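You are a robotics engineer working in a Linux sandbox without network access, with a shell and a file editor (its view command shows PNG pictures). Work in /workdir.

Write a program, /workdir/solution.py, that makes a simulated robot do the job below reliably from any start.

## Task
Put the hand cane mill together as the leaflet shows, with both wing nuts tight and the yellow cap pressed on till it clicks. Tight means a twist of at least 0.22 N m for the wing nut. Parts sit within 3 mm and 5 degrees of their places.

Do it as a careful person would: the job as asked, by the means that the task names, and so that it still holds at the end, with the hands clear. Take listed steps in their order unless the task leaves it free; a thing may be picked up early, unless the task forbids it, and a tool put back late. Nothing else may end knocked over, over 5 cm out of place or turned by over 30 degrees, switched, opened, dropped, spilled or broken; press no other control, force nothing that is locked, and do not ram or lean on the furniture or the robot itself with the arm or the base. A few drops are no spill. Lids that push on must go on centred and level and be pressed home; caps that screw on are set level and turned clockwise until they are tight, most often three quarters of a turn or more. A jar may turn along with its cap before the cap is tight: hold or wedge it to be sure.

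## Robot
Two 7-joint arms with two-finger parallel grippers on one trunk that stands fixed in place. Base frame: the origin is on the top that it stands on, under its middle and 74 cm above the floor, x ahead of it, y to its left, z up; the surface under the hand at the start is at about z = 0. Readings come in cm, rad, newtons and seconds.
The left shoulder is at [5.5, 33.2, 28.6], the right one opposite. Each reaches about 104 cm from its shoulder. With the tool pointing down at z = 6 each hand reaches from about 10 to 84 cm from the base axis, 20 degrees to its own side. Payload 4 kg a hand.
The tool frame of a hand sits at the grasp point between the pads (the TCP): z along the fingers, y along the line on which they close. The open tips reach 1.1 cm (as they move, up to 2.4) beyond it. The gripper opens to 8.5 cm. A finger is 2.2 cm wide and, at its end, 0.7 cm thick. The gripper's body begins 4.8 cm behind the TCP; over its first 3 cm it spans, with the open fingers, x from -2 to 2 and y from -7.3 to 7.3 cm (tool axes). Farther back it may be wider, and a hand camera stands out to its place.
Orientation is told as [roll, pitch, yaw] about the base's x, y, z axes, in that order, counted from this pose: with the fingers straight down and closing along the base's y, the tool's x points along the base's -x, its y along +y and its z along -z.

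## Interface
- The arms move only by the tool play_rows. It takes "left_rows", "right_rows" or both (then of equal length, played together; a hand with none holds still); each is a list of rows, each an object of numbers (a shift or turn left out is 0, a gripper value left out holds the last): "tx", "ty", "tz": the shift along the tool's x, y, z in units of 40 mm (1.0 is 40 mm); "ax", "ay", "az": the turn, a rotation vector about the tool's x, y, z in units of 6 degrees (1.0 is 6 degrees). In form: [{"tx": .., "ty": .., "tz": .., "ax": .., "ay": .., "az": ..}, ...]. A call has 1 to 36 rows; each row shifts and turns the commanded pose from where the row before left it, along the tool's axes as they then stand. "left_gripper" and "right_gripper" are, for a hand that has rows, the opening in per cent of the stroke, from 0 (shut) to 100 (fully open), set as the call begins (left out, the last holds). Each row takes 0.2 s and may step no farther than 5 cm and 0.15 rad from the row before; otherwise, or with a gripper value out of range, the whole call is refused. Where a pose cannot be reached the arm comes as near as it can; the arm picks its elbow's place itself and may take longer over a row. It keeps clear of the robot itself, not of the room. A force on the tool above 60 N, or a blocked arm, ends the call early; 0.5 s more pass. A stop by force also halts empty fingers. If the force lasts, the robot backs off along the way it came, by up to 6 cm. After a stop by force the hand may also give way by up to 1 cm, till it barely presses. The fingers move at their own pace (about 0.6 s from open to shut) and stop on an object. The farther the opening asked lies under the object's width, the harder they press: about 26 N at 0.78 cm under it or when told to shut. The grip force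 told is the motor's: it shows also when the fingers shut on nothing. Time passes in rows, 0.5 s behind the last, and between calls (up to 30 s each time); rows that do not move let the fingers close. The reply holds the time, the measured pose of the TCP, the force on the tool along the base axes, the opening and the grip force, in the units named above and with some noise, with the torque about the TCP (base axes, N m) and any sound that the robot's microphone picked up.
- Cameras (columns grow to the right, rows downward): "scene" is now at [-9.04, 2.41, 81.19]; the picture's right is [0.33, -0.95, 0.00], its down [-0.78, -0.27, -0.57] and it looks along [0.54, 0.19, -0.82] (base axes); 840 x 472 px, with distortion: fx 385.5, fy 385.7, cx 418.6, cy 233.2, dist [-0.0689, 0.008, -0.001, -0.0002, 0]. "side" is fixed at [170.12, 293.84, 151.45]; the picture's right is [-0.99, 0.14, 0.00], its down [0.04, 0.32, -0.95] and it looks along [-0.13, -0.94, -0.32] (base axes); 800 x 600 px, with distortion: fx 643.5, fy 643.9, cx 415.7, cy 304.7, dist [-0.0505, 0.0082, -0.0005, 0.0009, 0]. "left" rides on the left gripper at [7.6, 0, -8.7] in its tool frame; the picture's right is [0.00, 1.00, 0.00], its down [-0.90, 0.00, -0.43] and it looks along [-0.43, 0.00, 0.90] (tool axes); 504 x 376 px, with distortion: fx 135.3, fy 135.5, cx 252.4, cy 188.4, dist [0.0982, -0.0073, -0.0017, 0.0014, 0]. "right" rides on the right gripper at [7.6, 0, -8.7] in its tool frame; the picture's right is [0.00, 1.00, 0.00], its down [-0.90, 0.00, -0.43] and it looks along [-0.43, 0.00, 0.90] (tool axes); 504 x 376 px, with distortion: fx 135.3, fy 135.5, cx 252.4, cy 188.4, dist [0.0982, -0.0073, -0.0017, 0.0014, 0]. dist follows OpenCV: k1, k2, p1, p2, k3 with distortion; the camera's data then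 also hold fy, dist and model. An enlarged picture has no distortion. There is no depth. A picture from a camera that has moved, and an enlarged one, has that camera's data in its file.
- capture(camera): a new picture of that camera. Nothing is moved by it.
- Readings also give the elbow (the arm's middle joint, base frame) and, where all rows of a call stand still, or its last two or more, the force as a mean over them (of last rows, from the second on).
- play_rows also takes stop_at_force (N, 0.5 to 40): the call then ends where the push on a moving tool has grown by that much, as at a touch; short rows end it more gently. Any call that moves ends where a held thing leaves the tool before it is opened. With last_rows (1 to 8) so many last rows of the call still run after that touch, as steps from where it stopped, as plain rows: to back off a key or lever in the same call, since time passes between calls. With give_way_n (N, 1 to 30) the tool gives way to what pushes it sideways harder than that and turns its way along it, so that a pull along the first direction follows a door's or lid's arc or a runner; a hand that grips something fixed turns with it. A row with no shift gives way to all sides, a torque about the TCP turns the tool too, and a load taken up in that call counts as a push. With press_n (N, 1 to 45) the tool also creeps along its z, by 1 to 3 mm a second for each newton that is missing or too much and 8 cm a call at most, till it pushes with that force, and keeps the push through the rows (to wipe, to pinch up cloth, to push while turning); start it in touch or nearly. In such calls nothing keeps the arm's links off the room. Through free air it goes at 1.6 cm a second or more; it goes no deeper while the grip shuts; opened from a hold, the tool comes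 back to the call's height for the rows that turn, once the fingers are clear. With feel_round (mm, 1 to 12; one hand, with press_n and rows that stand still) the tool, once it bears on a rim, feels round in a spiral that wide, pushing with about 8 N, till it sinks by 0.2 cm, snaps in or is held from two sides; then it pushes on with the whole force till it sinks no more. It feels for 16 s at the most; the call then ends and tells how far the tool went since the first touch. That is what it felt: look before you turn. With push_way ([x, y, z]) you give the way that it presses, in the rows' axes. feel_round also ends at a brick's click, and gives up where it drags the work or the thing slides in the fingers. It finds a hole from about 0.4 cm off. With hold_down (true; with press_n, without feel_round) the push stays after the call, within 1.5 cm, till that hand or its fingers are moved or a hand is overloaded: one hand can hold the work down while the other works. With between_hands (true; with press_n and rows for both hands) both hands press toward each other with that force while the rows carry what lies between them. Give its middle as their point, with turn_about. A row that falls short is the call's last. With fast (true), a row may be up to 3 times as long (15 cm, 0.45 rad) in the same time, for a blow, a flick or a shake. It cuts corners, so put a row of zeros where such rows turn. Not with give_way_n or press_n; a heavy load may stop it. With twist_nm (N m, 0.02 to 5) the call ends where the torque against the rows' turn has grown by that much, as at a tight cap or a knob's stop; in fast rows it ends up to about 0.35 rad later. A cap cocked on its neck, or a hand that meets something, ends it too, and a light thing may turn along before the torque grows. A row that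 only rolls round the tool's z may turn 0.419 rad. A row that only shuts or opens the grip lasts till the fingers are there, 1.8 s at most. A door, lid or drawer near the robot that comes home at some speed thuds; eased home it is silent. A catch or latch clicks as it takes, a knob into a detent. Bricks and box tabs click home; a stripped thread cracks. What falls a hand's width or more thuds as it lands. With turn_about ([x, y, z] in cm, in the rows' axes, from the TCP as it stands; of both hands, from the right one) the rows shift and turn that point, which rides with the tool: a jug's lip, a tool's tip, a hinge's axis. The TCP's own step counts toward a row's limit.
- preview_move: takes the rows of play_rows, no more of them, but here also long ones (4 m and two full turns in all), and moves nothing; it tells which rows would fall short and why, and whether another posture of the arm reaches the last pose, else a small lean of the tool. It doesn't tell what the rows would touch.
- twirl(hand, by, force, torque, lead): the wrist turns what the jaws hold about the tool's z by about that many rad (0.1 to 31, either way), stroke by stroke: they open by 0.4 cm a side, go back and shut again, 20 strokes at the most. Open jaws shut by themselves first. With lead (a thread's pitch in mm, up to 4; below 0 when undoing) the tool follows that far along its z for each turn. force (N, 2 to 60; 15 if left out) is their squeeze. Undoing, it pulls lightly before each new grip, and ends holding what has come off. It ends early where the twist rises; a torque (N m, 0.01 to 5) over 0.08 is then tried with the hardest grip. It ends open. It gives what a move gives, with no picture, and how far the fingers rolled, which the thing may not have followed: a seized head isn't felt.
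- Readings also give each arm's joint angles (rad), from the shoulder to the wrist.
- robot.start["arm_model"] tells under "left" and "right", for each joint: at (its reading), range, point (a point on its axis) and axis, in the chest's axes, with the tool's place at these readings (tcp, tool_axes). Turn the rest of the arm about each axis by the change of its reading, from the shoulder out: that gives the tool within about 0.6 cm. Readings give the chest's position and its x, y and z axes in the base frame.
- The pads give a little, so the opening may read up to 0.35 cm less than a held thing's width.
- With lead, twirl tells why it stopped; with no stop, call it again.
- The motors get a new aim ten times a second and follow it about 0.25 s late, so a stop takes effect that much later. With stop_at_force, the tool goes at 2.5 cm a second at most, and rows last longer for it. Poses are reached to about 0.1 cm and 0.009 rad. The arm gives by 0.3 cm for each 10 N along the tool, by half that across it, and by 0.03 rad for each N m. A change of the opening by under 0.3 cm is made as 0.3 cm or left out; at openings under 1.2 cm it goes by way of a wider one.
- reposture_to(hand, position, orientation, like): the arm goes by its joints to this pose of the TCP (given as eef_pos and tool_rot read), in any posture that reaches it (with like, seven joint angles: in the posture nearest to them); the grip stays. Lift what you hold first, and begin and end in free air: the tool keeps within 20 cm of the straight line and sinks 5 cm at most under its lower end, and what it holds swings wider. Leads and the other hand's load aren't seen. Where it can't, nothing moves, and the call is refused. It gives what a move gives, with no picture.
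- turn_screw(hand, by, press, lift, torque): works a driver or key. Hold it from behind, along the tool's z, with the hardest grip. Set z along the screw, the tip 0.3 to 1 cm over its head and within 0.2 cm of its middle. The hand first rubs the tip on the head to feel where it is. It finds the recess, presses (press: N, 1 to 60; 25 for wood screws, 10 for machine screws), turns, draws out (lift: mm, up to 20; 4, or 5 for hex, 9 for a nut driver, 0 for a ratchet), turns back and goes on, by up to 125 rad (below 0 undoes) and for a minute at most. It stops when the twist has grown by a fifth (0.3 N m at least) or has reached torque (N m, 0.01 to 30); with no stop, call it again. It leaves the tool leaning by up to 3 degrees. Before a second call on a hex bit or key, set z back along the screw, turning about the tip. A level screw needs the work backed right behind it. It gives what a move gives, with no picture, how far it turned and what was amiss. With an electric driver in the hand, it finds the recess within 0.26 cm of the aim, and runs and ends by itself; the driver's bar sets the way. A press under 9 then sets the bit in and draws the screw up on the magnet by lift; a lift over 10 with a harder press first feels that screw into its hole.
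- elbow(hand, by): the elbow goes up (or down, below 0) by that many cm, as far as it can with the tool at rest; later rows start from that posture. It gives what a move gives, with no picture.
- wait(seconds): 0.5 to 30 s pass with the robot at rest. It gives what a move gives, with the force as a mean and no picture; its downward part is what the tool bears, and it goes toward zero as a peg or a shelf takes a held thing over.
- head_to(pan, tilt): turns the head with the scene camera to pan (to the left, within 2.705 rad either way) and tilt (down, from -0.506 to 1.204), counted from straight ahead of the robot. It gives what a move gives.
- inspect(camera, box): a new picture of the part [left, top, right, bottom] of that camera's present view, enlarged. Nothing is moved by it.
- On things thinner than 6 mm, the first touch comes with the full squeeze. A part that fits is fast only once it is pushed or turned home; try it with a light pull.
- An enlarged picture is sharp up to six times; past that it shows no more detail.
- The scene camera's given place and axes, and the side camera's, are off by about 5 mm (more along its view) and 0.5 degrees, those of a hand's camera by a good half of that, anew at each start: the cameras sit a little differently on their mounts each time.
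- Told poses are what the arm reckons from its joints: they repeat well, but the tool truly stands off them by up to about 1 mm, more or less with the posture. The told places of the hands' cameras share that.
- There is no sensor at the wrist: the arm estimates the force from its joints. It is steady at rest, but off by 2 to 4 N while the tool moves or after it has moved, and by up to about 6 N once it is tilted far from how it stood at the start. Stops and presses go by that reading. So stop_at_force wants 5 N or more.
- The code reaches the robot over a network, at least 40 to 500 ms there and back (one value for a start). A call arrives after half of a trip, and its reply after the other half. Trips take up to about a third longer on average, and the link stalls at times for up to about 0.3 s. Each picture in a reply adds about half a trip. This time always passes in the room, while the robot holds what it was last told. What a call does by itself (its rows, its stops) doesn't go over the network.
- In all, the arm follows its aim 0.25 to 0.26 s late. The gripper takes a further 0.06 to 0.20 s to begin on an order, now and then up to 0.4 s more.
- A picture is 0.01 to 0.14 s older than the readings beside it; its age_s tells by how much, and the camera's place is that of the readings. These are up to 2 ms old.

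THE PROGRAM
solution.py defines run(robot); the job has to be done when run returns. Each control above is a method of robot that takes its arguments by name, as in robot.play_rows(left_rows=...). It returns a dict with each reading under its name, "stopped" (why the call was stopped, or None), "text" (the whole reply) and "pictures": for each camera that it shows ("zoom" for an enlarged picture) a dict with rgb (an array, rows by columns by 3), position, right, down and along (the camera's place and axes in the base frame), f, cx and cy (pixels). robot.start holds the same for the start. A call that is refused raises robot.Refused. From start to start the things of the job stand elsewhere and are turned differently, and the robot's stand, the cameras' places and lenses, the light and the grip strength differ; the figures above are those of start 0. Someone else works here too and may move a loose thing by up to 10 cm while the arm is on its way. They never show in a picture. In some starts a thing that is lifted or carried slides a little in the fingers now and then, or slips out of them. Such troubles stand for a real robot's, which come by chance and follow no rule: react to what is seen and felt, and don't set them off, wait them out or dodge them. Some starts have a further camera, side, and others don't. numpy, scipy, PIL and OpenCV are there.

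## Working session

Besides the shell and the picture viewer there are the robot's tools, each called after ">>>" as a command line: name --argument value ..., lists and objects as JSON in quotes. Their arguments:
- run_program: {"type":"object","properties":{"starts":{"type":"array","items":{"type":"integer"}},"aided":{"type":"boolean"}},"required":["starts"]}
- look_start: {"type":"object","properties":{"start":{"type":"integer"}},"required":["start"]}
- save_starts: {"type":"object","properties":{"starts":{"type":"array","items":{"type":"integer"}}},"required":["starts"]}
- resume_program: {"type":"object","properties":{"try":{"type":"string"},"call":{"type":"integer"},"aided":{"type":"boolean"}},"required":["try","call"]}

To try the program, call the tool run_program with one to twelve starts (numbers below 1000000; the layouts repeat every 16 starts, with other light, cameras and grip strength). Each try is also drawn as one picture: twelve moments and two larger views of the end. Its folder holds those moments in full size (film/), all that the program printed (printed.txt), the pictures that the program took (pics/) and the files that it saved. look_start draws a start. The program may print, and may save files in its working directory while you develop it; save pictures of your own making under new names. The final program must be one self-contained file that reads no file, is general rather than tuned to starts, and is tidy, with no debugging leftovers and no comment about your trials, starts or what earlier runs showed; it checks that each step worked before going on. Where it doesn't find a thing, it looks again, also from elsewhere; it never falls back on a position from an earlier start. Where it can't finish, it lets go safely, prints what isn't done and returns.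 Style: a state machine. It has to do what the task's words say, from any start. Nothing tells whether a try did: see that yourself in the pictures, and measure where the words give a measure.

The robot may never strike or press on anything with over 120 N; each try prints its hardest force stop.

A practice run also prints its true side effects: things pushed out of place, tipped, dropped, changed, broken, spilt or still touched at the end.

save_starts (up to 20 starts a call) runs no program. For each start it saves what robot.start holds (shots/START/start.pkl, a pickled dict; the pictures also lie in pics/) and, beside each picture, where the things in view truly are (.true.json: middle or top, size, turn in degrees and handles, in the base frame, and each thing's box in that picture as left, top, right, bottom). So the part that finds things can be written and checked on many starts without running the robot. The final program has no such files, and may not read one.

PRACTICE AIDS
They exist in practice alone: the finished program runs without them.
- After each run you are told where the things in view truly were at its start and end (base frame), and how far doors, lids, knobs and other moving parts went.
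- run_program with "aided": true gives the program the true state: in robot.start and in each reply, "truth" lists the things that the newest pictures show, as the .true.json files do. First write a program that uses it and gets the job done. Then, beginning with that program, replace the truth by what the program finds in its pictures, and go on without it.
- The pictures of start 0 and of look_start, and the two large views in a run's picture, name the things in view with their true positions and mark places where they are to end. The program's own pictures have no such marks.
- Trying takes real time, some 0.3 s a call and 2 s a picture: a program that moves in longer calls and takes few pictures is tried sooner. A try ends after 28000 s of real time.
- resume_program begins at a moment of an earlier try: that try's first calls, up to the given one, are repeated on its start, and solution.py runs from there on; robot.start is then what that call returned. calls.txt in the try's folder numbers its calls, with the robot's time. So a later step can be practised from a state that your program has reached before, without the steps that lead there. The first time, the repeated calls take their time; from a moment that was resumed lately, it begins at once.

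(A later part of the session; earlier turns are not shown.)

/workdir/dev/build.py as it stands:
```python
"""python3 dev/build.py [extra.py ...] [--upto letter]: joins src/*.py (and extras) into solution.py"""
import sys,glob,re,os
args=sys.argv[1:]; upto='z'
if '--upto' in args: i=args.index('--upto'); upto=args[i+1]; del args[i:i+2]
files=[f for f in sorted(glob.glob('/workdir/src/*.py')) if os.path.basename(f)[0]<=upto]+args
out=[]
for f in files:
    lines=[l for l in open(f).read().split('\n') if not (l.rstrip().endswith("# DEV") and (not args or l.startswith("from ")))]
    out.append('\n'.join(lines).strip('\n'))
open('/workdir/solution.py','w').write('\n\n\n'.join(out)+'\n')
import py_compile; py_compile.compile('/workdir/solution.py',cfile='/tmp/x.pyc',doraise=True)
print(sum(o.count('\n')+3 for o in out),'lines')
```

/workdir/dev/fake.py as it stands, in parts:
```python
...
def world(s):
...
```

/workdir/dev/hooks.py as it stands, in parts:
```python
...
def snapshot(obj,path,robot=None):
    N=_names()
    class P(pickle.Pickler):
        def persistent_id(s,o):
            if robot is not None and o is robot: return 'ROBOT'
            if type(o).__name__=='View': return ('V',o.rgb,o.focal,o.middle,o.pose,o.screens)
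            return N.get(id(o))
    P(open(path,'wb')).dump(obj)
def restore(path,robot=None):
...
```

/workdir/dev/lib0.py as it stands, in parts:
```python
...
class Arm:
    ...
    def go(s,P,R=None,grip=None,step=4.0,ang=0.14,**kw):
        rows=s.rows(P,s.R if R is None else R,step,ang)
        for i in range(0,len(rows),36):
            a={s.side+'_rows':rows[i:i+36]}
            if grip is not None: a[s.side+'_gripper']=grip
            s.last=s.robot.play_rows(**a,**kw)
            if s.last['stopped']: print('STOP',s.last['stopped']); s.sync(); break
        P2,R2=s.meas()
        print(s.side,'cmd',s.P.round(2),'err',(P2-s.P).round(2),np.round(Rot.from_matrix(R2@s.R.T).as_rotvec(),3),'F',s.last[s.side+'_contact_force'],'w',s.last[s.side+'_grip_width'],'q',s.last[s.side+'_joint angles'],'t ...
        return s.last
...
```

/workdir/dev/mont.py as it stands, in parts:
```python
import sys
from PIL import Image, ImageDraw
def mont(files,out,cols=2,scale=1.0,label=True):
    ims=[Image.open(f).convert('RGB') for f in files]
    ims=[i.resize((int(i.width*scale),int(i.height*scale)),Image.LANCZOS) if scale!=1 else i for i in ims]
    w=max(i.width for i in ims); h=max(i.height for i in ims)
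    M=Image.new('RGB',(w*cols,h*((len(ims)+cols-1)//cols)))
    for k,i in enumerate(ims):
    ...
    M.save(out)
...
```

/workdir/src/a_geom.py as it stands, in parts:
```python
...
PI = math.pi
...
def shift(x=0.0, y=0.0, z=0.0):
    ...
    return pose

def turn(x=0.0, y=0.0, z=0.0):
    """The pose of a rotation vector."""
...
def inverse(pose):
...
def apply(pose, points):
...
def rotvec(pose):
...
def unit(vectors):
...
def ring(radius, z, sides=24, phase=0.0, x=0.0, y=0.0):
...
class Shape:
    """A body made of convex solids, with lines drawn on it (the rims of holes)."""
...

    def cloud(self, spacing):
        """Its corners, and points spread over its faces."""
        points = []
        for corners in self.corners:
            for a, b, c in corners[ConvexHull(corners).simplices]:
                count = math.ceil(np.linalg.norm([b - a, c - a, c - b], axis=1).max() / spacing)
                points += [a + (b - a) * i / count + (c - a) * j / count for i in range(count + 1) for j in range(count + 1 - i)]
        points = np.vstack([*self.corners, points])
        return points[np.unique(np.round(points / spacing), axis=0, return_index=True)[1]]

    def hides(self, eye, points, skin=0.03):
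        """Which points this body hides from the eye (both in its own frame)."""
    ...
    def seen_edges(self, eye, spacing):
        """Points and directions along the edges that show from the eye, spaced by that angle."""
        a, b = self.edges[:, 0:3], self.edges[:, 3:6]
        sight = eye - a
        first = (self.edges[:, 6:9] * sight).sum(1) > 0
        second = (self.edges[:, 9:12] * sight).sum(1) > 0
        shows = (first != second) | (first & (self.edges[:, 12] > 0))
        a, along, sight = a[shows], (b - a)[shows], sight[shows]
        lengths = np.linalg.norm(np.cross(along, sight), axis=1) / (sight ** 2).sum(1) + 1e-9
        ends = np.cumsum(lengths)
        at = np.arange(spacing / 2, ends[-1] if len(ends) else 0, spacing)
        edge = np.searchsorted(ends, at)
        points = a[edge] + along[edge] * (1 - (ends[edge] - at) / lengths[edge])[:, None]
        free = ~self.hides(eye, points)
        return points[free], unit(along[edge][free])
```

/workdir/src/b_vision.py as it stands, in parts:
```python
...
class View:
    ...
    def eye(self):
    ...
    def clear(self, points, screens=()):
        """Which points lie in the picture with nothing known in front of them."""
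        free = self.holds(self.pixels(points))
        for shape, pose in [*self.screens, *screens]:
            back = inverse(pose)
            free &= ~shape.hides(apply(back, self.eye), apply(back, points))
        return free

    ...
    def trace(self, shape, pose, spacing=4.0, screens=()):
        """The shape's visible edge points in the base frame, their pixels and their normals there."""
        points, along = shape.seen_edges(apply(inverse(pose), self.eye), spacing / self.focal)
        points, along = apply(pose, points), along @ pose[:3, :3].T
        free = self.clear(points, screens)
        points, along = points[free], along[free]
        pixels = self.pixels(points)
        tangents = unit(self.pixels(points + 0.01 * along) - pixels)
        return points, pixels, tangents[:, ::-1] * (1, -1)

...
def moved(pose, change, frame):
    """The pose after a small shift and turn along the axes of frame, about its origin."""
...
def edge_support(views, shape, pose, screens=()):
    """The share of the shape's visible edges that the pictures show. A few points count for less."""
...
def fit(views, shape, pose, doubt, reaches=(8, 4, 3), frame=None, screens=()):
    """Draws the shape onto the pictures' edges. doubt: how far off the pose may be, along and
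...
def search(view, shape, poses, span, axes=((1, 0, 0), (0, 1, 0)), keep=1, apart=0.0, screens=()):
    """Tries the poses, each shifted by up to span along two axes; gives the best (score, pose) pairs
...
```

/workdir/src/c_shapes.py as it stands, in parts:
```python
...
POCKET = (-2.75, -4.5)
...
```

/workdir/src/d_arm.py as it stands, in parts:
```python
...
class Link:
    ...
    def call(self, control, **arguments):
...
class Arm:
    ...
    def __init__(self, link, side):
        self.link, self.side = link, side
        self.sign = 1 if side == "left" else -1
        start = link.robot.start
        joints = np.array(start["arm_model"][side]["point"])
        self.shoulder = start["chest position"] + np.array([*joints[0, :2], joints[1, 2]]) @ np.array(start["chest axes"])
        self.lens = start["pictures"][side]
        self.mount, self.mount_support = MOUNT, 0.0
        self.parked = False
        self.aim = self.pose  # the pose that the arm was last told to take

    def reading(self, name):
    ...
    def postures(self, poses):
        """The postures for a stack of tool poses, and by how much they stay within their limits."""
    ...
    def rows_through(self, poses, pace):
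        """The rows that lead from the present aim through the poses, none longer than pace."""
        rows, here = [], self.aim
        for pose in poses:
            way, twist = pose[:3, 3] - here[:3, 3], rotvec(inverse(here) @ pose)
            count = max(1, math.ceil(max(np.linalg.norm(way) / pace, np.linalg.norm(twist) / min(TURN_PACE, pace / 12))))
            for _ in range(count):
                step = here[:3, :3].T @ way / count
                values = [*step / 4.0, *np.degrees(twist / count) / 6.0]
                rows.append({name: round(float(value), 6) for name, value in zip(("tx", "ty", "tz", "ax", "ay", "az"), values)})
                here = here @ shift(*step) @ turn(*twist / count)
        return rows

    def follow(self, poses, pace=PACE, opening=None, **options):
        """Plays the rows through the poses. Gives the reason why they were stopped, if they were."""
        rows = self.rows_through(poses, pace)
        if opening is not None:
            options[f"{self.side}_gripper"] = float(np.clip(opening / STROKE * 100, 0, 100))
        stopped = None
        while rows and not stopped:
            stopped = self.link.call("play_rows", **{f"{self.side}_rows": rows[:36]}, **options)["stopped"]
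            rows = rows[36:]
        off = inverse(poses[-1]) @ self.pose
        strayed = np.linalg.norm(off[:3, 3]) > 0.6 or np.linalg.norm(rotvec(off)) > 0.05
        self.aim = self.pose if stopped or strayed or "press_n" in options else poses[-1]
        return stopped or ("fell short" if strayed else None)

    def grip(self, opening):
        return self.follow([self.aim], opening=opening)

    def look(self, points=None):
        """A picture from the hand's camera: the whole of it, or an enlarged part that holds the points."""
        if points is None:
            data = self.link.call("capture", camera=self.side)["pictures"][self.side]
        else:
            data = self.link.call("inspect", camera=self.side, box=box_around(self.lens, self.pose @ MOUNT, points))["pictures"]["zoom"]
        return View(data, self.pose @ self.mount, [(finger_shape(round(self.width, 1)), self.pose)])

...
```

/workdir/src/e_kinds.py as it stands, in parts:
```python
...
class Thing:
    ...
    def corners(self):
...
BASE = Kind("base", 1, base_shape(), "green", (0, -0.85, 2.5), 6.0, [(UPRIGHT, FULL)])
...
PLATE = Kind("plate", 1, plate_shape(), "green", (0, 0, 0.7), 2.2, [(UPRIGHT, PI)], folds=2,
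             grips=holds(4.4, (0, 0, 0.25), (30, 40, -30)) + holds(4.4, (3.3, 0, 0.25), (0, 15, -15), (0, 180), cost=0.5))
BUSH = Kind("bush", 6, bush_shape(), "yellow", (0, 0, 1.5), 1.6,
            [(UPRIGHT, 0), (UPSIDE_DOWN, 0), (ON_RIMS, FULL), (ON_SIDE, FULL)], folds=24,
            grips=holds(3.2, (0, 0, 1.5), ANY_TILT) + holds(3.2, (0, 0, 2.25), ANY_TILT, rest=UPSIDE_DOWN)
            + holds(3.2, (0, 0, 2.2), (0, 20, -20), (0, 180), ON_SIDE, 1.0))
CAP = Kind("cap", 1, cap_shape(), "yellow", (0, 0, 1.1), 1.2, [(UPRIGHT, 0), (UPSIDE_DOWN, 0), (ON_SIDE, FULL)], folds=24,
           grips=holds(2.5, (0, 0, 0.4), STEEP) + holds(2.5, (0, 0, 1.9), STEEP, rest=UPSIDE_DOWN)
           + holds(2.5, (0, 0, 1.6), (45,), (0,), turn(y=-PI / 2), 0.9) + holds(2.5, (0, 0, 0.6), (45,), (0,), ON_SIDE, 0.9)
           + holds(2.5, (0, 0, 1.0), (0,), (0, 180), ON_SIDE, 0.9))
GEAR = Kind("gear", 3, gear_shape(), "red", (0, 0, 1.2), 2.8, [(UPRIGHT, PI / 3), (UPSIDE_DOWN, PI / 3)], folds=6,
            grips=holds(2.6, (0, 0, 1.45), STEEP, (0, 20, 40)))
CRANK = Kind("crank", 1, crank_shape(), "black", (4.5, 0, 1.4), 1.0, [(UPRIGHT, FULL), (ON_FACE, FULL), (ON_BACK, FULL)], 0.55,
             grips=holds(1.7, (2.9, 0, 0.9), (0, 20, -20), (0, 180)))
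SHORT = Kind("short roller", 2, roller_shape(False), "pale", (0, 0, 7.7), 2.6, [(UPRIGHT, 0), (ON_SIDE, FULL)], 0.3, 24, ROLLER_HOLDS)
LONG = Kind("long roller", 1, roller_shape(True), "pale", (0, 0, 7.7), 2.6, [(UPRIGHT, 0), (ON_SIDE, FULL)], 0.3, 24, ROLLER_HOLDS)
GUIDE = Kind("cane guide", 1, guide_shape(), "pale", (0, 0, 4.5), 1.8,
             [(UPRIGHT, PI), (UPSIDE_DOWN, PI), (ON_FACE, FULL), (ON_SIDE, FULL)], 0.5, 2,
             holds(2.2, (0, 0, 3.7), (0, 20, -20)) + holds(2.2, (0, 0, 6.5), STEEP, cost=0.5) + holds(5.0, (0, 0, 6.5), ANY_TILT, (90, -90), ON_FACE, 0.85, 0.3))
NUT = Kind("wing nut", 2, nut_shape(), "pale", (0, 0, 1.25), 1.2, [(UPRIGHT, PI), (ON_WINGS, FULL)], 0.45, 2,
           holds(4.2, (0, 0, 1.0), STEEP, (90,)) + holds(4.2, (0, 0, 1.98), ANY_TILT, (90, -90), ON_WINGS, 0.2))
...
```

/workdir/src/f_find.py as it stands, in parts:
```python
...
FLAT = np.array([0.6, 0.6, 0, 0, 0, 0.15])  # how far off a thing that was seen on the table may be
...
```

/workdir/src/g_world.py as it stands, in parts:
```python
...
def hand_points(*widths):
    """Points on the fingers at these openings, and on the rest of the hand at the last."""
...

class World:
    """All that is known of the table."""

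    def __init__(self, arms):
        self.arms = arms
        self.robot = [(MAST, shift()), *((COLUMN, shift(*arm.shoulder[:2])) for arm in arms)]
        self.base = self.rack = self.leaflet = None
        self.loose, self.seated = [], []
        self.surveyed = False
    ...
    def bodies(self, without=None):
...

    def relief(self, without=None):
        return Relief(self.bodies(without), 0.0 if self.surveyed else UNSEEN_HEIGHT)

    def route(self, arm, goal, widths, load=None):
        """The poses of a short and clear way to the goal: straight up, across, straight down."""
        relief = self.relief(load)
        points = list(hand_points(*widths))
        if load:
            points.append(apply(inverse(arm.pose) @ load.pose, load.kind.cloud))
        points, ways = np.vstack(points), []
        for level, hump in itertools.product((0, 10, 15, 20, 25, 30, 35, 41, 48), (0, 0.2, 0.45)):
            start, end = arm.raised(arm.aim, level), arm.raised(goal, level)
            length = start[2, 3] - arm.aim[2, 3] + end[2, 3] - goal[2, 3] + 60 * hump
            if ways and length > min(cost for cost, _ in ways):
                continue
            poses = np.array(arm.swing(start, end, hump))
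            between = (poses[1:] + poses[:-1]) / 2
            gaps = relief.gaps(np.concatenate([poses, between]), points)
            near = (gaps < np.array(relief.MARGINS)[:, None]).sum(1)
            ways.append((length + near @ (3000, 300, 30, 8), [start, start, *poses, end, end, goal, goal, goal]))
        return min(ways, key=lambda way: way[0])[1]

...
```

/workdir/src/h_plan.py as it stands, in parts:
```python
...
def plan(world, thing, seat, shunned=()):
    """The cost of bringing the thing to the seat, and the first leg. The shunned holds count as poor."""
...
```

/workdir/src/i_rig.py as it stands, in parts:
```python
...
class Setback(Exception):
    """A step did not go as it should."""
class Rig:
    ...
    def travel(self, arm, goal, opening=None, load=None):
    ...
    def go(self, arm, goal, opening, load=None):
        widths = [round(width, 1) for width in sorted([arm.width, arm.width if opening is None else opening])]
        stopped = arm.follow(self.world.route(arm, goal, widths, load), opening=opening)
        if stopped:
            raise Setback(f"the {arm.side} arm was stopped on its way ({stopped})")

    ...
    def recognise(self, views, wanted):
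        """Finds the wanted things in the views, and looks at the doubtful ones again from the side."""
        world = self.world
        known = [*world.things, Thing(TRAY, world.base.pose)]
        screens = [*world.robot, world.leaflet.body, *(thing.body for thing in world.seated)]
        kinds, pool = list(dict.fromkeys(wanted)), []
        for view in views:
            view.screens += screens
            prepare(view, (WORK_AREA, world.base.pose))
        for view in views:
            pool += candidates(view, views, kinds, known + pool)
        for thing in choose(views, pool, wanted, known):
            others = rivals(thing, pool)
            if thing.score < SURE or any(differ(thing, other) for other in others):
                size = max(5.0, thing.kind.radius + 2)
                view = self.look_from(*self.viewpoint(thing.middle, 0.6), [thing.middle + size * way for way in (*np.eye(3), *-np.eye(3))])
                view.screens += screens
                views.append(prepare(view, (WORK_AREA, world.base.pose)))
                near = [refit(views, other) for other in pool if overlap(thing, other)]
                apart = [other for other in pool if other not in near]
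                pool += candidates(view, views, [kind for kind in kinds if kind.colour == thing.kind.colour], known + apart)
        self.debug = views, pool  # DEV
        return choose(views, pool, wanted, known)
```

```bash
cd /workdir && python3 - <<'E'
p='src/a_geom.py'; s=open(p).read()
s=s.replace('''    def cloud(self''','''    def add(self, other, pose):
        """Takes in another body that stands at that pose."""
        self.solids += [planes @ inverse(pose) for planes in other.solids]
        self.corners += [apply(pose, corners) for corners in other.corners]
        ends = apply(pose, other.edges[:, :6].reshape(-1, 3)).reshape(-1, 6)
        normals = (other.edges[:, 6:12].reshape(-1, 3) @ pose[:3, :3].T).reshape(-1, 6)
        self.edges = np.vstack([self.edges, np.c_[ends, normals, other.edges[:, 12]]])
        return self

    def cloud(self''')
s=s.replace('''along the edges that show from the eye''','''along the edges that face the eye''')
s=s.replace('''        free = ~self.hides(eye, points)
        return points[free], unit(along[edge][free])''','''        return points, unit(along[edge])''')
s+='''

def around(points, reach):
    """The points, each shifted by reach along and against the three axes."""
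    return (np.reshape(points, (-1, 1, 3)) + reach * np.vstack([np.eye(3), -np.eye(3)])).reshape(-1, 3)
'''
open(p,'w').write(s)
p='src/b_vision.py'; s=open(p).read()
s=s.replace("            free &= ~shape.hides(apply(back, self.eye), apply(back, points))","            free[free] = ~shape.hides(apply(back, self.eye), apply(back, points[free]))")
s=s.replace("        free = self.clear(points, screens)","        free = self.clear(points, [(shape, pose), *screens])")
open(p,'w').write(s)
p='src/d_arm.py'; s=open(p).read()
s=s.replace("        self.aim = self.pose  # the pose that the arm was last told to take\n","")
s=s.replace("from the present aim through","from the present pose through").replace("rows, here = [], self.aim","rows, here = [], self.pose")
a=s.index("        off = inverse(poses[-1])"); b=s.index("    def look(")
s=s[:a]+'''        return stopped

    def grip(self, opening):
        self.follow([self.pose], opening=opening)

    def strays_from(self, pose):
        off = inverse(pose) @ self.pose
        return np.linalg.norm(off[:3, 3]) > 1.0 or np.linalg.norm(rotvec(off)) > 0.05

'''+s[b:]
open(p,'w').write(s)
for p in('src/g_world.py','src/i_rig.py'):
    s=open(p).read().replace('arm.aim','arm.pose')
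    s=s.replace("[thing.middle + size * way for way in (*np.eye(3), *-np.eye(3))]","around(thing.middle, size)")
    s=s.replace('''        if stopped:
            raise Setback(f"the {arm.side} arm was stopped on its way ({stopped})")''','''        if stopped or arm.strays_from(goal):
            print("strayed", (inverse(goal) @ arm.pose)[:3, 3], rotvec(inverse(goal) @ arm.pose), arm.reading("joint angles"), arm.postures(goal))  # DEV
            raise Setback(f"the {arm.side} arm did not get there ({stopped})")''')
    if 'class World' in s:
        s=s.replace('''    def relief(self''','''    def mill(self):
        """The base with what is seated on it, as one shape in the base's frame."""
        shape = Shape().add(BASE.shape, np.eye(4))
        for thing in self.seated:
            shape.add(thing.kind.shape, inverse(self.base.pose) @ thing.pose)
        return shape

    def relief(self''')
    open(p,'w').write(s)
E
cat > src/j_seats.py <<'E'
from i_rig import *  # DEV


class Seat:
    def __init__(self, kind, x, y, z, gates, sweep=(0.0,), upright=1.5, yaws=(0,)):
        self.kind, self.at, self.gates, self.sweep, self.upright, self.yaws = kind, shift(x, y, z), gates, sweep, upright, yaws
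        self.rise = gates[0] + 3.0

    def poses(self, world):
        return [world.base.pose @ self.at @ turn(z=yaw) for yaw in self.yaws]


SEATS = [Seat(BUSH, x, 0, 3.3, (1.3,)) for x in (0, -5.5, 5.5)] + [Seat(GUIDE, *POCKET, 3.2, (1.4,)), Seat(LONG, 0, 0, 3.8, (2.0,)), Seat(SHORT, -5.5, 0, 3.8, (2.0,)), Seat(SHORT, 5.5, 0, 3.8, (2.0,)), Seat(PLATE, 0, 0, 14.2, (8.4, 2.8))]
SEATS += [Seat(BUSH, x, 0, 14.3, (4.9 if x else 8.3, 1.3)) for x in (0, -5.5, 5.5)] + [Seat(NUT, x, 0, 15.6, (1.4,), -np.arange(7) * PI / 6, 1000, np.arange(6) * PI / 6) for x in (-12.5, 12.5)]
SEATS += [Seat(GEAR, x, 0, 16.8, (2.4 if x else 5.8,), (-.55, 0, .55)) for x in (0, -5.5, 5.5)] + [Seat(CRANK, 0, 0, 19.2, (3.4,), (-.55, 0, .55)), Seat(CAP, 0, 0, 21.4, (1.2,), upright=1000)]
E
cat > src/k_skills.py <<'E'
from j_seats import *  # DEV


# ----------------------------------------------------------------------------------------------
# Taking, setting down and fitting parts
# ----------------------------------------------------------------------------------------------
SHOWS = 0.45  # the share of a thing's edges that must show for it to be there
TOUCH = 8.0  # N
IN_FINGERS = np.array([0.25, 0.05, 0.25, 0.01, 0.06, 0.02])  # how far off a held thing may be, in the tool's axes
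MILL_DOUBT = np.array([0.15, 0.15, 0.08, 0, 0, 0.003])
PECKS = [np.zeros(3), np.zeros(3), *ring(0.13, 0, 6), *ring(0.25, 0, 8)]


class Carry:
    """A thing in an arm's fingers, on one leg of its way."""

    def __init__(self, thing, leg):
        self.thing, self.leg, self.arm = thing, leg, leg.arm
        self.grasp = inverse(thing.pose) @ leg.arm.pose

    @property
    def pose(self):
        """Where the thing is now."""
        self.thing.pose = self.arm.pose @ inverse(self.grasp)
        return self.thing.pose


class Fitter(Rig):
    def clear_above(self, thing, tool, hold):
        """The tool's pose lifted till the finger tips stand over the thing."""
        lowest = apply(tool, hand_points(hold.width, hold.opening)[0])[:, 2].min()
        return shift(z=thing.corners[:, 2].max() + 1.5 - lowest) @ tool

    def sight(self, arm, thing, span):
        """Looks for the thing near where it should lie on the table, and tells whether it shows there."""
        view, screens = arm.look(around(thing.corners, span)), self.world.bodies(thing)
        turns = (0, -0.2, 0.2) if thing.kind.rests[thing.rest][1] else (0,)
        poses = [moved(thing.pose, (0, 0, 0, 0, 0, angle), shift(*thing.middle)) for angle in turns]
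        poses = [thing.pose, *(pose for _, pose in search(view, thing.kind.shape, poses, span, screens=screens))]
        doubt = FLAT * (1, 1, 1, 1, 1, len(turns) > 1)
        poses = [fit([view], thing.kind.shape, pose, doubt, (10, 6, 4), shift(*thing.middle), screens) for pose in poses]
        support, pose = max(((edge_support([view], thing.kind.shape, pose, screens), pose) for pose in poses), key=lambda result: result[0])
        log(self, "sight", view, [(thing.kind.shape, pose)], support, delta(thing.pose, pose))  # DEV
        if support > SHOWS:
            thing.pose = pose
        return support > SHOWS

    def take(self, thing, leg):
        """Picks the thing up and gives the carry."""
        arm, hold = leg.arm, leg.hold
        self.travel(arm, self.clear_above(thing, thing.pose @ leg.grasp, hold), hold.opening)
        if not self.sight(arm, thing, 1.2):
            raise Setback(f"the {thing.kind.name} is not where it was")
        tool = thing.pose @ leg.grasp
        above = self.clear_above(thing, tool, hold)
        arm.follow([above, above, tool], stop_at_force=TOUCH)
        log(self, "down", None, None, delta(tool, arm.pose))  # DEV
        arm.grip(0)
        carry = Carry(thing, leg)
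        lifted = shift(z=3) @ arm.pose
        arm.follow([lifted] * 3, pace=1.5)
        self.check(carry)
        return carry

    def check(self, carry, points=()):
        """Looks at the held thing, and at the points, and notes how it now sits in the fingers. Gives the view."""
        arm, thing, pose = carry.arm, carry.thing, carry.pose
        if arm.width < carry.leg.hold.width - 0.6:
            raise Setback(f"the {thing.kind.name} is not in the fingers")
        view, pads = arm.look([*around(thing.corners, 0.4), *points]), arm.pose @ shift(z=1.2)
        found = fit([view], thing.kind.shape, pose, IN_FINGERS, (12, 8, 5, 3), pads)
        support = edge_support([view], thing.kind.shape, found)
        log(self, "check", view, [(thing.kind.shape, found)], support, delta(np.eye(4), inverse(pads) @ found @ inverse(pose) @ pads), arm.width, arm.reading("contact_force")[2])  # DEV
        thing.pose, carry.grasp = found, inverse(found) @ arm.pose
        return view

    def aim(self, carry, end, gate):
        """Where the seat truly is for this arm, from a look at the held thing and the mill together."""
        view = self.check(carry, apply(end, ring(min(carry.thing.kind.radius + 2.5, 7.0), gate, 8)))
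        mill, base, screens = self.world.mill(), self.world.base.pose, [carry.thing.body, *self.world.robot]
        found = fit([view], mill, base, MILL_DOUBT, (9, 6, 4, 3), shift(*end[:3, 3]), screens)
        log(self, "aim", view, [(mill, found), carry.thing.body], edge_support([view], mill, found, screens), delta(end, found @ inverse(base) @ end))  # DEV
        return found @ inverse(base) @ end

    def line_up(self, carry, target):
        """Brings the held thing's origin to the target's. Turns too small for the arm to follow are left out."""
        for attempt in range(4):
            off = target[:3, 3] - carry.pose[:3, 3]
            if attempt == 0 and np.linalg.norm(rotvec(inverse(carry.pose) @ target)) > 0.012:
                carry.arm.follow([target @ carry.grasp], pace=0.8)
            elif np.linalg.norm(off[:2]) > 0.05 or abs(off[2]) > 0.2:
                carry.arm.follow([shift(*off) @ carry.arm.pose], pace=0.6)
            else:
                break
        log(self, "line", None, None, attempt, delta(target, carry.pose))  # DEV

    def lower(self, carry, level, force=TOUCH):
        """Lowers the held thing's origin straight to that level, slowly at first, unless it meets something."""
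        drop, tool = carry.pose[2, 3] - level, carry.arm.pose
        poses = [shift(z=-depth) @ tool for depth in (*np.arange(0.15, min(drop, 0.8), 0.15), drop)]
        stopped = carry.arm.follow(poses, pace=0.4, stop_at_force=force)
        log(self, "lower", None, None, bool(stopped), carry.pose[2, 3] - level)  # DEV
        return stopped

    def insert(self, carry, seat):
        """Brings the held thing down through the seat's gates. Gives the seat's pose as the arm found it."""
        end = carry.leg.end
        self.travel(carry.arm, shift(z=seat.gates[0] + 2.0) @ end @ carry.grasp, load=carry.thing)
        for gate, below in zip(seat.gates, (*seat.gates[1:], None)):
            for count, peck in enumerate(PECKS):
                if count % 7 < 2:
                    goal = self.aim(carry, end, gate)
                self.line_up(carry, shift(*peck) @ shift(z=gate + 0.4) @ goal)
                self.lower(carry, goal[2, 3] + (-0.4 if below is None else below + 1.2))
                if carry.pose[2, 3] - goal[2, 3] < (0.4 if below is None else below + 1.6):
                    break
                carry.arm.follow([shift(z=goal[2, 3] + gate + 0.9 - carry.pose[2, 3]) @ carry.arm.pose] * 2, pace=0.8)
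            else:
                raise Setback(f"the {seat.kind.name} does not go in")
        return goal

    def let_go(self, carry):
        arm, thing, hold = carry.arm, carry.thing, carry.leg.hold
        thing.pose = carry.pose
        arm.grip(hold.opening)
        arm.follow([self.clear_above(thing, arm.pose, hold)] * 3, pace=2.0)

    def sits(self, arm, thing, goal):
        """Whether the thing shows at its seat."""
        view, screens = arm.look(around(thing.corners, 1.5)), self.world.bodies(thing)
        found = fit([view], thing.kind.shape, goal, np.array([0.2, 0.2, 0.3, 0.02, 0.02, 0.02]), (12, 8, 4, 3), None, screens)
        support = edge_support([view], thing.kind.shape, found, screens)
        log(self, "sits", view, [(thing.kind.shape, found)], support, delta(goal, found))  # DEV
        return support > SHOWS and np.linalg.norm(found[:3, 3] - goal[:3, 3]) < 0.3

    def set_down(self, carry):
        end = carry.leg.end
        self.travel(carry.arm, shift(z=4.0) @ end @ carry.grasp, load=carry.thing)
        self.check(carry)
        self.line_up(carry, shift(z=0.5) @ end)
        self.lower(carry, end[2, 3] - 0.15, 6.0)
        self.let_go(carry)
        carry.thing.rest = carry.leg.rest
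        carry.thing.pose = shift(*(carry.thing.pose - end)[:2, 3]) @ end
        return self.sight(carry.arm, carry.thing, 1.2)
E
cat > dev/x1.py <<'E'
def delta(a,b): return np.r_[(b[:3,3]-a[:3,3]),rotvec(b@inverse(a))*100].round(2)
def fmt(x):
    if isinstance(x,np.ndarray): return '['+' '.join(f'{v:.2f}'.replace('0.','.') if abs(v)<1 else f'{v:.1f}' for v in x)+']'
    return f'{x:.2f}' if isinstance(x,float) else str(x)
def log(rig,what,view,items,*values):
    print(' ',rig.link.n,what,*map(fmt,values))
    if view is None: return
    im=cv2.resize(view.rgb,None,fx=1.5,fy=1.5,interpolation=cv2.INTER_CUBIC).copy()
    for shape,pose in items:
        _,px,_=view.trace(shape,pose,5.0,[o for o in items if o[0] is not shape])
        for u,v in (px+0.5)*1.5-0.5: cv2.circle(im,(int(round(u)),int(round(v))),1,(255,0,255),-1)
    cv2.imwrite(f'{rig.link.n:03d}_{what}.jpg',im[...,::-1])
    if SAVE: snapshot((view,items),f'{rig.link.n:03d}_{what}.pkl')
SAVE=True
def tail(rig): return rig.link.readings['text'].split('head pan')[1].split('\n',1)[1:]
def best(rig,seat):
    W=rig.world
    return min(((*plan(W,t,seat),t) for t in W.loose if t.kind is seat.kind),key=lambda r:r[0])
def fetch(rig,seat):
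    W=rig.world; c,leg,thing=best(rig,seat)
    while True:
        print(SEATS.index(seat),seat.kind.name,leg.arm.side,round(c,1),'rest',leg.rest)
        carry=rig.take(thing,leg)
        if leg.rest is None: return carry
        rig.set_down(carry); c,leg=plan(W,thing,seat)
def finish(rig,carry,goal,i):
    W=rig.world; thing=carry.thing
    rig.let_go(carry); rig.sits(carry.arm,thing,goal); thing.pose=carry.leg.end
    W.loose.remove(thing); W.seated.append(thing)
    snapshot(rig,f'rig{i}.pkl',rig.link.robot); print('done',i,'calls',rig.link.n,'t',rig.link.readings['clock'])
def resume(path,robot):
    rig=restore('/workdir/runs/'+path,robot); rig.__class__=Fitter; return rig
E
cat > dev/e3.py <<'E'
def run(robot):
    rig=resume('012_start2/rig2.pkl',robot)
    for i in range(3,11):
        carry=fetch(rig,SEATS[i]); goal=rig.insert(carry,SEATS[i]); finish(rig,carry,goal,i)
E
python3 dev/build.py dev/hooks.py dev/x1.py dev/e3.py
```

```text
1438 lines
```

>>> resume_program --try "012_start2" --call 84

```text
start 2: the program ran to its end; ended at 501 s after 149 calls; force stops 0; side effects: none; picture: runs/016_start2/film.png
truly, at the start (base frame, cm): flanged bush middle [43.4, 4.9, 1.3], turned -1.0 degrees; flanged bush middle [59.6, -23.6, 1.3], turned 90.0 degrees; flanged bush middle [47.0, -13.2, 1.3], turned -23.0 degrees; flanged bush middle [31.0, 23.9, 1.3], turned 165.0 degrees; flanged bush middle [49.9, 6.8, 1.3], turned -32.0 degrees; flanged bush middle [36.5, -25.5, 1.3], turned 127.0 degrees; short-shaft roller middle [20.2, 5.2, 7.7], turned 170.0 degrees; gear middle [32.9, 46.6, 1.2], turned 70.0 degrees; long-shaft roller middle [51.7, -21.8, 9.4], turned -81.0 degrees; gear middle [42.2, 49.8, 1.2], turned -49.0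 degrees; short-shaft roller middle [54.9, -12.8, 7.7], turned 96.0 degrees; gear middle [56.5, 32.4, 1.2], turned -57.0 degrees; bearing plate middle [57.1, 9.1, 0.7], turned -94.0 degrees; crank middle [56.1, 61.8, 3.9], turned 30.0 degrees; cane guide middle [22.1, 25.1, 4.5], turned 47.0 degrees; wing nut middle [50.0, 53.2, 0.7], turned 113.0 degrees
truly, at the end (base frame, cm): flanged bush middle [40.1, 19.5, 4.6], turned 172.0 degrees; flanged bush middle [40.0, 19.5, 15.6], turned 127.0 degrees; flanged bush middle [40.1, 25.1, 15.6], turned -19.0 degrees; flanged bush middle [40.1, 30.5, 15.6], turned -98.0 degrees; flanged bush middle [40.1, 25.0, 4.6], turned -38.0 degrees; flanged bush middle [40.1, 30.4, 4.6], turned 16.0 degrees; short-shaft roller middle [40.1, 19.5, 11.5], turned -105.0 degrees; gear middle [32.9, 46.6, 1.2], turned 70.0 degrees; long-shaft roller middle [40.1, 25.1, 13.2], turned -30.0 degrees; gear middle [42.2, 49.8, 1.2], turned -49.0 degrees; short-shaft roller middle [40.1, 30.4, 11.5], turned -30.0 degrees; gear middle [56.5, 32.4, 1.2], turned -57.0 degrees; bearing plate middle [40.0, 25.0, 14.9], turned -90.0 degrees; crank middle [56.1, 61.8, 3.9], turned 30.0 degrees; cane guide middle [44.5, 22.3, 7.7], turned 90.0 degrees; wing nut middle [50.0, 53.2, 0.7], turned 113.0 degrees
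02 -.06 .06 .16 .76 .95]
done 6 calls 152 t 350.1
7 plate left 1.4 rest None
  154 sight 0.85 [-.03 -.04 -.00 .00 .00 -.18]
  155 down [.02 -.00 -.02 .02 .48 .01]
  158 check 0.73 [-.04 .00 .10 -.03 -.17 .08] 4.40 -5.60
  160 check 0.73 [-.02 -.01 .00 -.23 .57 -.04] 4.40 -4.80
  160 aim 0.78 [.14 -.04 .01 .00 -.00 .05]
  161 line 1 [-.02 -.01 -.02 -.70 .24 .28]
  162 lower False 0.07
  163 check 0.66 [.01 .01 -.03 -.10 -.06 -.11] 4.40 -5.30
  163 aim 0.84 [.00 .06 .16 -.00 .00 -.17]
  167 line 3 [-.06 .06 -.05 -.64 .36 .57]
  168 lower True 1.55
  170 check 0.66 [-.02 -.01 -.00 -.12 .03 .06] 4.40 -3.90
  170 aim 0.85 [.04 .05 .14 -.00 .00 -.22]
  174 line 3 [.01 .07 -.01 -.67 .47 .54]
  175 lower False 0.19
  178 sits 0.73 [-.02 -.01 -.08 .20 .27 .28]
done 7 calls 178 t 392.5
8 bush left 1.6 rest None
  180 sight 0.88 [-.04 -.07 .00 -.00 .00 .00]
  181 down [-.04 -.07 -.03 -.18 .06 -.22]
  184 check 0.85 [-.04 -.02 .02 -.09 -.26 -.18] 3.20 -1.30
  186 check 0.88 [.00 .00 .00 -.03 .05 -.14] 3.20 -0.90
  186 aim 0.74 [-.02 .01 -.01 -.00 .00 .04]
  187 line 1 [.02 -.02 -.04 -.40 .07 .05]
  188 lower False -0.05
  189 check 0.80 [-.00 .00 -.00 -.27 -.16 -.09] 3.20 -0.90
  189 aim 0.78 [.03 .03 .01 .00 -.00 .07]
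  190 line 1 [-.00 .01 .02 -.79 .01 .46]
  191 lower True 0.43
  194 sits 0.84 [.02 .10 .03 -.15 .15 .13]
done 8 calls 194 t 424.9
9 bush right 0.6 rest None
  197 sight 0.86 [-.06 .05 .00 .00 -.00 -.00]
  198 down [.00 -.01 -.03 -.08 .49 .06]
  201 check 0.84 [-.00 .00 -.01 .26 -.01 .02] 2.96 -1.50
  203 check 0.86 [.03 -.00 -.03 .51 .39 .08] 2.96 0.10
  203 aim 0.70 [.12 .10 -.03 -.00 .00 .24]
  205 line 2 [-.02 .03 -.00 -.29 -.78 -.61]
  206 lower False 0.03
  207 check 0.84 [.02 .00 -.03 .19 .15 .27] 2.96 0.90
  207 aim 0.75 [.09 .10 -.02 -.00 .00 .19]
  208 line 1 [.00 .01 -.06 .10 -.14 -.13]
  209 lower False 0.52
  212 sits 0.89 [.01 -.02 .11 -.06 -.05 -.28]
done 9 calls 212 t 458.8
10 bush right 1.8 rest None
  215 sight 0.81 [.18 .01 .00 .00 -.00 -.00]
  216 down [-.01 -.01 .04 -.28 -.40 .29]
  219 check 0.84 [-.05 -.01 -.05 .06 -.50 .51] 3.07 -0.90
  222 check 0.83 [-.02 -.00 .04 .14 .22 -.58] 3.07 -0.20
  222 aim 0.64 [.09 .16 .04 -.00 -.00 -.17]
  223 line 1 [.01 .00 -.03 -.62 -.09 .76]
  224 lower False 0.00
  225 check 0.85 [.03 -.00 -.05 -.23 .31 -.34] 3.07 1.10
  225 aim 0.62 [.12 .14 .05 -.00 -.00 -.03]
  229 line 3 [-.06 .01 .06 -.00 -.11 .02]
  230 lower False 0.46
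  233 sits 0.91 [.02 -.15 .06 .08 -.31 .56]
done 10 calls 233 t 500.7
```

```bash
cd /workdir && head -46 runs/016_start2/printed.txt | grep -v "down\|sight"; cat > dev/e3.py <<'E'
def run(robot):
    rig=resume('016_start2/rig10.pkl',robot); W=rig.world; seat=SEATS[11]
    carry=fetch(rig,seat); arm=carry.arm; end=carry.leg.end
    rig.travel(arm,shift(z=3.4)@end@carry.grasp,load=carry.thing)
    goal=rig.aim(carry,end,1.4); rig.line_up(carry,shift(z=1.8)@goal); rig.lower(carry,goal[2,3]+.3,6.)
    print('z',carry.pose[2,3]-goal[2,3],arm.reading('contact_force'))
    rig.carry=carry; rig.goal=goal; snapshot(rig,'nut.pkl',robot); print('calls',rig.link.n)
E
python3 dev/build.py dev/hooks.py dev/x1.py dev/e3.py
```

```text
3 cane guide right 0.0 rest None
  92 check 0.92 [-.06 .08 .01 .25 .94 .53] 2.21 -1.40
  94 check 0.91 [.04 .03 -.02 -.19 -.10 -1.3] 2.21 0.20
  94 aim 0.78 [.07 -.05 -.04 .00 -.00 .33]
  96 line 2 [-.02 -.02 .02 -.57 -.12 .97]
  97 lower True 1.76
  99 check 0.90 [-.05 -.02 .03 .14 1.5 .98] 2.21 -2.10
  99 aim 0.79 [.04 -.04 -.03 .00 -.00 .21]
  100 line 1 [-.01 -.05 -.08 -.28 .40 .09]
  101 lower True 0.47
  104 sits 0.97 [.04 .05 .01 .70 -.01 .14]
done 3 calls 104 t 248.7
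4 long roller right 0.2 rest None
  110 check 0.67 [-.06 -.02 .07 -.19 .62 -.91] 1.12 -5.70
  112 check 0.70 [.10 -.02 -.13 .55 -1.1 .42] 0.99 -4.60
  112 aim 0.85 [.11 .03 -.01 .00 .00 .03]
  116 line 3 [-.01 -.02 -.01 -.35 .75 -.38]
  117 lower True 0.56
  120 sits 0.73 [.04 .07 .20 .20 -.09 -.14]
done 4 calls 120 t 278.0
5 short roller right 0.0 rest None
  126 check 0.68 [-.05 .01 .03 .42 .10 -2.6] 0.99 -5.10
  129 check 0.70 [.02 -.04 -.02 -1.5 -.13 1.8] 0.99 -4.50
  129 aim 0.78 [.07 .01 .13 -.00 .00 -.10]
  132 line 3 [-.03 -.03 .04 -.20 .55 .08]
  133 lower True 0.30
  136 sits 0.67 [.07 -.05 -.07 -.39 .06 -.28]
done 5 calls 136 t 309.3
6 short roller left 0.2 rest None
  143 check 0.79 [-.00 .06 .03 1.1 -.11 -.84] 1.12 -5.90
  146 check 0.76 [.09 .01 .04 .08 -1.4 -.87] 0.99 -4.90
  146 aim 0.76 [-.07 -.02 -.04 .00 .00 .36]
  148 line 2 [.02 -.01 -.06 .11 -.02 .31]
  149 lower True 0.41
  152 sits 0.71 [.02 -.06 .06 .16 .76 .95]
done 6 calls 152 t 350.1
7 plate left 1.4 rest None
1441 lines
```

>>> resume_program --try "016_start2" --call 233

```text
start 2: the program ran to its end; ended at 562 s after 28 calls; force stops 0; side effects: trapiche nut2 is still touched; picture: runs/017_start2/film.png
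truly, at the start (base frame, cm): flanged bush middle [43.4, 4.9, 1.3], turned -1.0 degrees; flanged bush middle [59.6, -23.6, 1.3], turned 90.0 degrees; flanged bush middle [47.0, -13.2, 1.3], turned -23.0 degrees; flanged bush middle [31.0, 23.9, 1.3], turned 165.0 degrees; flanged bush middle [49.9, 6.8, 1.3], turned -32.0 degrees; flanged bush middle [36.5, -25.5, 1.3], turned 127.0 degrees; short-shaft roller middle [20.2, 5.2, 7.7], turned 170.0 degrees; gear middle [32.9, 46.6, 1.2], turned 70.0 degrees; long-shaft roller middle [51.7, -21.8, 9.4], turned -81.0 degrees; gear middle [42.2, 49.8, 1.2], turned -49.0 degrees; short-shaft roller middle [54.9, -12.8, 7.7], turned 96.0 degrees; gear middle [56.5, 32.4, 1.2], turned -57.0 degrees; bearing plate middle [57.1, 9.1, 0.7], turned -94.0 degrees; crank middle [56.1, 61.8, 3.9], turned 30.0 degrees; cane guide middle [22.1, 25.1, 4.5], turned 47.0 degrees; wing nut middle [50.0, 53.2, 0.7], turned 113.0 degrees
truly, at the end (base frame, cm): flanged bush middle [40.1, 19.5, 4.6], turned 172.0 degrees; flanged bush middle [40.0, 19.5, 15.6], turned 127.0 degrees; flanged bush middle [40.1, 25.1, 15.6], turned -19.0 degrees; flanged bush middle [40.1, 30.5, 15.6], turned -98.0 degrees; flanged bush middle [40.1, 25.0, 4.6], turned -38.0 degrees; flanged bush middle [40.1, 30.4, 4.6], turned 16.0 degrees; short-shaft roller middle [40.1, 19.5, 11.5], turned -105.0 degrees; gear middle [32.9, 46.6, 1.2], turned 70.0 degrees; long-shaft roller middle [40.1, 25.1, 13.2], turned -30.0 degrees; gear middle [42.2, 49.8, 1.2], turned -49.0 degrees; short-shaft roller middle [40.1, 30.4, 11.5], turned -30.0 degrees; gear middle [56.5, 32.4, 1.2], turned -57.0 degrees; bearing plate middle [40.0, 25.0, 14.9], turned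 -90.0 degrees; crank middle [56.1, 61.8, 3.9], turned 30.0 degrees; cane guide middle [44.5, 22.3, 7.7], turned 90.0 degrees; wing nut middle [50.0, 53.2, 0.7], turned 113.0 degrees
11 wing nut left 10.1 rest 0
  237 sight 0.61 [-.26 .08 .00 -.00 .00 -.15]
  238 down [.02 -.03 .02 .22 .33 .09]
  241 check 0.58 [.12 .06 -.29 .89 2.8 .47] 4.19 -1.20
  243 check 0.55 [-.04 -.01 .05 -.79 -1.1 -.99] 4.19 -1.80
  247 line 3 [-.01 -.05 .05 .15 -.48 -.23]
  248 lower True 0.28
  251 sight 0.58 [-.02 -.01 .00 .00 -.00 .16]
11 wing nut left 0.5 rest None
  253 sight 0.65 [-.05 -.01 .00 .00 .00 .21]
  254 down [.04 -.02 -.04 -.20 -.00 .02]
  257 check 0.62 [-.05 -.04 .07 -.23 -.03 -.80] 4.16 -1.00
  259 check 0.63 [.08 .01 -.12 .39 -.49 .01] 4.16 -0.10
  259 aim 0.80 [-.06 .02 -.07 -.00 -.00 .19]
  260 line 1 [-.02 .03 -.06 .27 .87 -.37]
  261 lower True 0.59
z 0.8890823379911961 [-0.2 -0.6 -0.3]
calls 261
```

```bash
cd /workdir/runs/017_start2 && python3 ../../dev/mont.py /tmp/a.png 3 0.62 237_sight.jpg 241_check.jpg 251_sight.jpg 253_sight.jpg 257_check.jpg 259_aim.jpg
```

```text
(no output)
```

View /tmp/a.png

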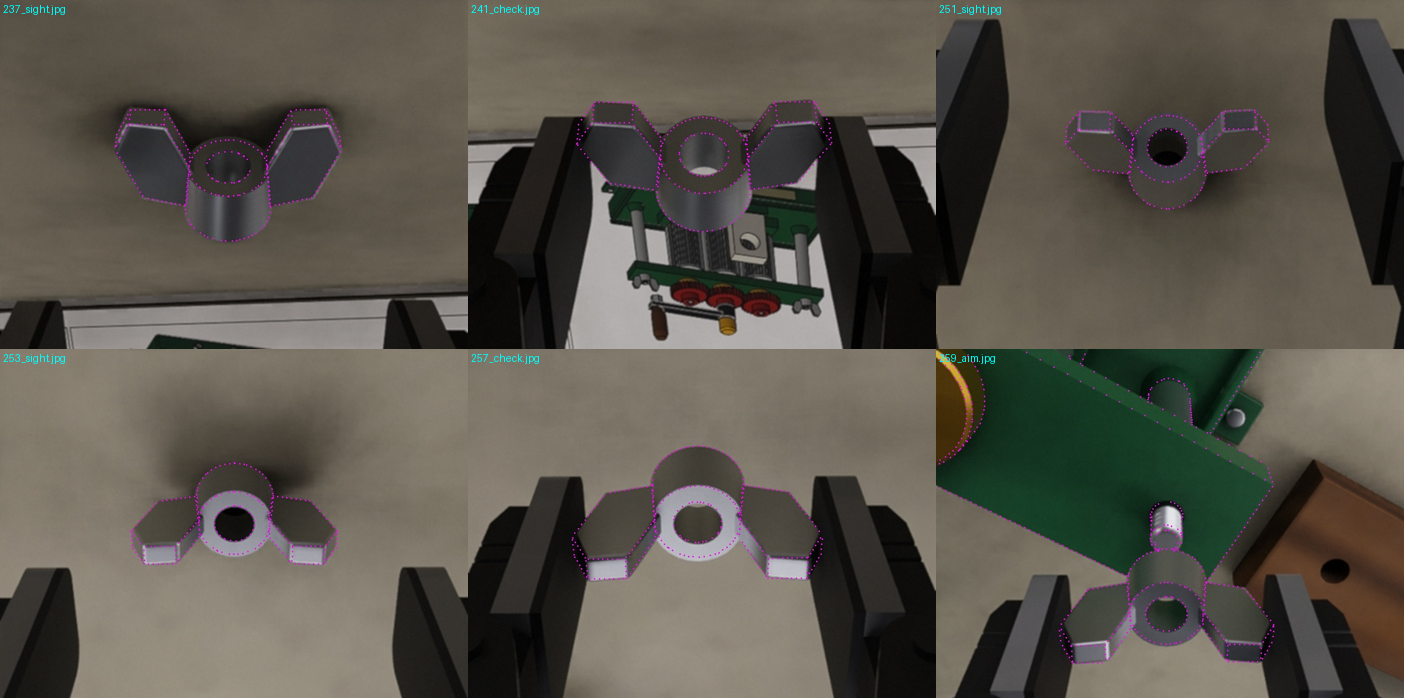

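```bash
cd /workdir && cat > dev/e3.py <<'E'
def roll(arm,ang,dz=0,step=.4,**kw):
    n=math.ceil(abs(ang)/step); rows=[dict(az=math.degrees(ang/n)/6,tz=dz/n/4)]*n
    return arm.link.call('play_rows',**{arm.side+'_rows':rows},**kw)['stopped']
def run(robot):
    rig=resume('017_start2/nut.pkl',robot); W=rig.world; carry=rig.carry; arm=carry.arm; goal=rig.goal; P=arm.pose; z0=P[2,3]
    for k in range(12):
        t=rig.link.readings['clock']; y0=arm.pose
        r=roll(arm,PI,press_n=4,twist_nm=.15)
        print(k,r and r[:90],delta(P,arm.pose)[:3],'turn',round(rotvec(inverse(y0)@arm.pose)[2],2),arm.reading('contact_force'),arm.reading('torque'),arm.width,round(rig.link.readings['clock']-t,1),tail(rig)[1:])
        if r: break
        arm.grip(5.4); back=P.copy(); back[2,3]=arm.pose[2,3]
        roll(arm,-PI); arm.follow([back]); arm.grip(0)
    snapshot(rig,'nut.pkl',robot); print('calls',rig.link.n)
E
python3 dev/build.py dev/hooks.py dev/x1.py dev/e3.py
```

```text
1447 lines
```

>>> resume_program --try "017_start2" --call 261

```text
start 2: the program ran to its end; ended at 563 s after 1 calls; force stops 0; side effects: trapiche nut2 is still touched; picture: runs/018_start2/film.png
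truly, at the start (base frame, cm): flanged bush middle [43.4, 4.9, 1.3], turned -1.0 degrees; flanged bush middle [59.6, -23.6, 1.3], turned 90.0 degrees; flanged bush middle [47.0, -13.2, 1.3], turned -23.0 degrees; flanged bush middle [31.0, 23.9, 1.3], turned 165.0 degrees; flanged bush middle [49.9, 6.8, 1.3], turned -32.0 degrees; flanged bush middle [36.5, -25.5, 1.3], turned 127.0 degrees; short-shaft roller middle [20.2, 5.2, 7.7], turned 170.0 degrees; gear middle [32.9, 46.6, 1.2], turned 70.0 degrees; long-shaft roller middle [51.7, -21.8, 9.4], turned -81.0 degrees; gear middle [42.2, 49.8, 1.2], turned -49.0 degrees; short-shaft roller middle [54.9, -12.8, 7.7], turned 96.0 degrees; gear middle [56.5, 32.4, 1.2], turned -57.0 degrees; bearing plate middle [57.1, 9.1, 0.7], turned -94.0 degrees; crank middle [56.1, 61.8, 3.9], turned 30.0 degrees; cane guide middle [22.1, 25.1, 4.5], turned 47.0 degrees; wing nut middle [50.0, 53.2, 0.7], turned 113.0 degrees
truly, at the end (base frame, cm): flanged bush middle [40.0, 19.5, 15.6], turned 127.0 degrees; flanged bush middle [40.1, 25.1, 15.6], turned -19.0 degrees; flanged bush middle [40.1, 30.5, 15.6], turned -98.0 degrees; short-shaft roller middle [40.1, 19.5, 11.5], turned -105.0 degrees; gear middle [32.9, 46.6, 1.2], turned 70.0 degrees; long-shaft roller middle [40.1, 25.1, 13.2], turned -30.0 degrees; gear middle [42.2, 49.8, 1.2], turned -49.0 degrees; short-shaft roller middle [40.1, 30.4, 11.5], turned -30.0 degrees; gear middle [56.5, 32.4, 1.2], turned -57.0 degrees; bearing plate middle [40.0, 25.0, 14.9], turned -90.0 degrees; crank middle [56.1, 61.8, 3.9], turned 30.0 degrees; cane guide middle [44.5, 22.3, 7.7], turned 90.0 degrees; wing nut middle [50.0, 53.2, 0.7], turned 113.0 degrees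; wing nut middle [40.0, 12.5, 17.6], turned 112.0 degrees; shaft cap middle [41.2, 67.2, 1.1], turned 23.0 degrees; roller block middle [36.0, -8.0, 1.4], turned 90.0 degrees
0 stopped in row 1 (left hand): the torque grew by the amount asked; the commanded pose is n [-0.04  0.02 -0.03] turn 0.14 [ 0.9 -0.6  0.1] [0.02 0.03 0.05] 4.16 1.1 []
calls 262
```

```bash
cd /workdir && sed -i 's/twist_nm=.15)/twist_nm=.4)/' dev/e3.py && python3 dev/build.py dev/hooks.py dev/x1.py dev/e3.py
```

```text
1447 lines
```

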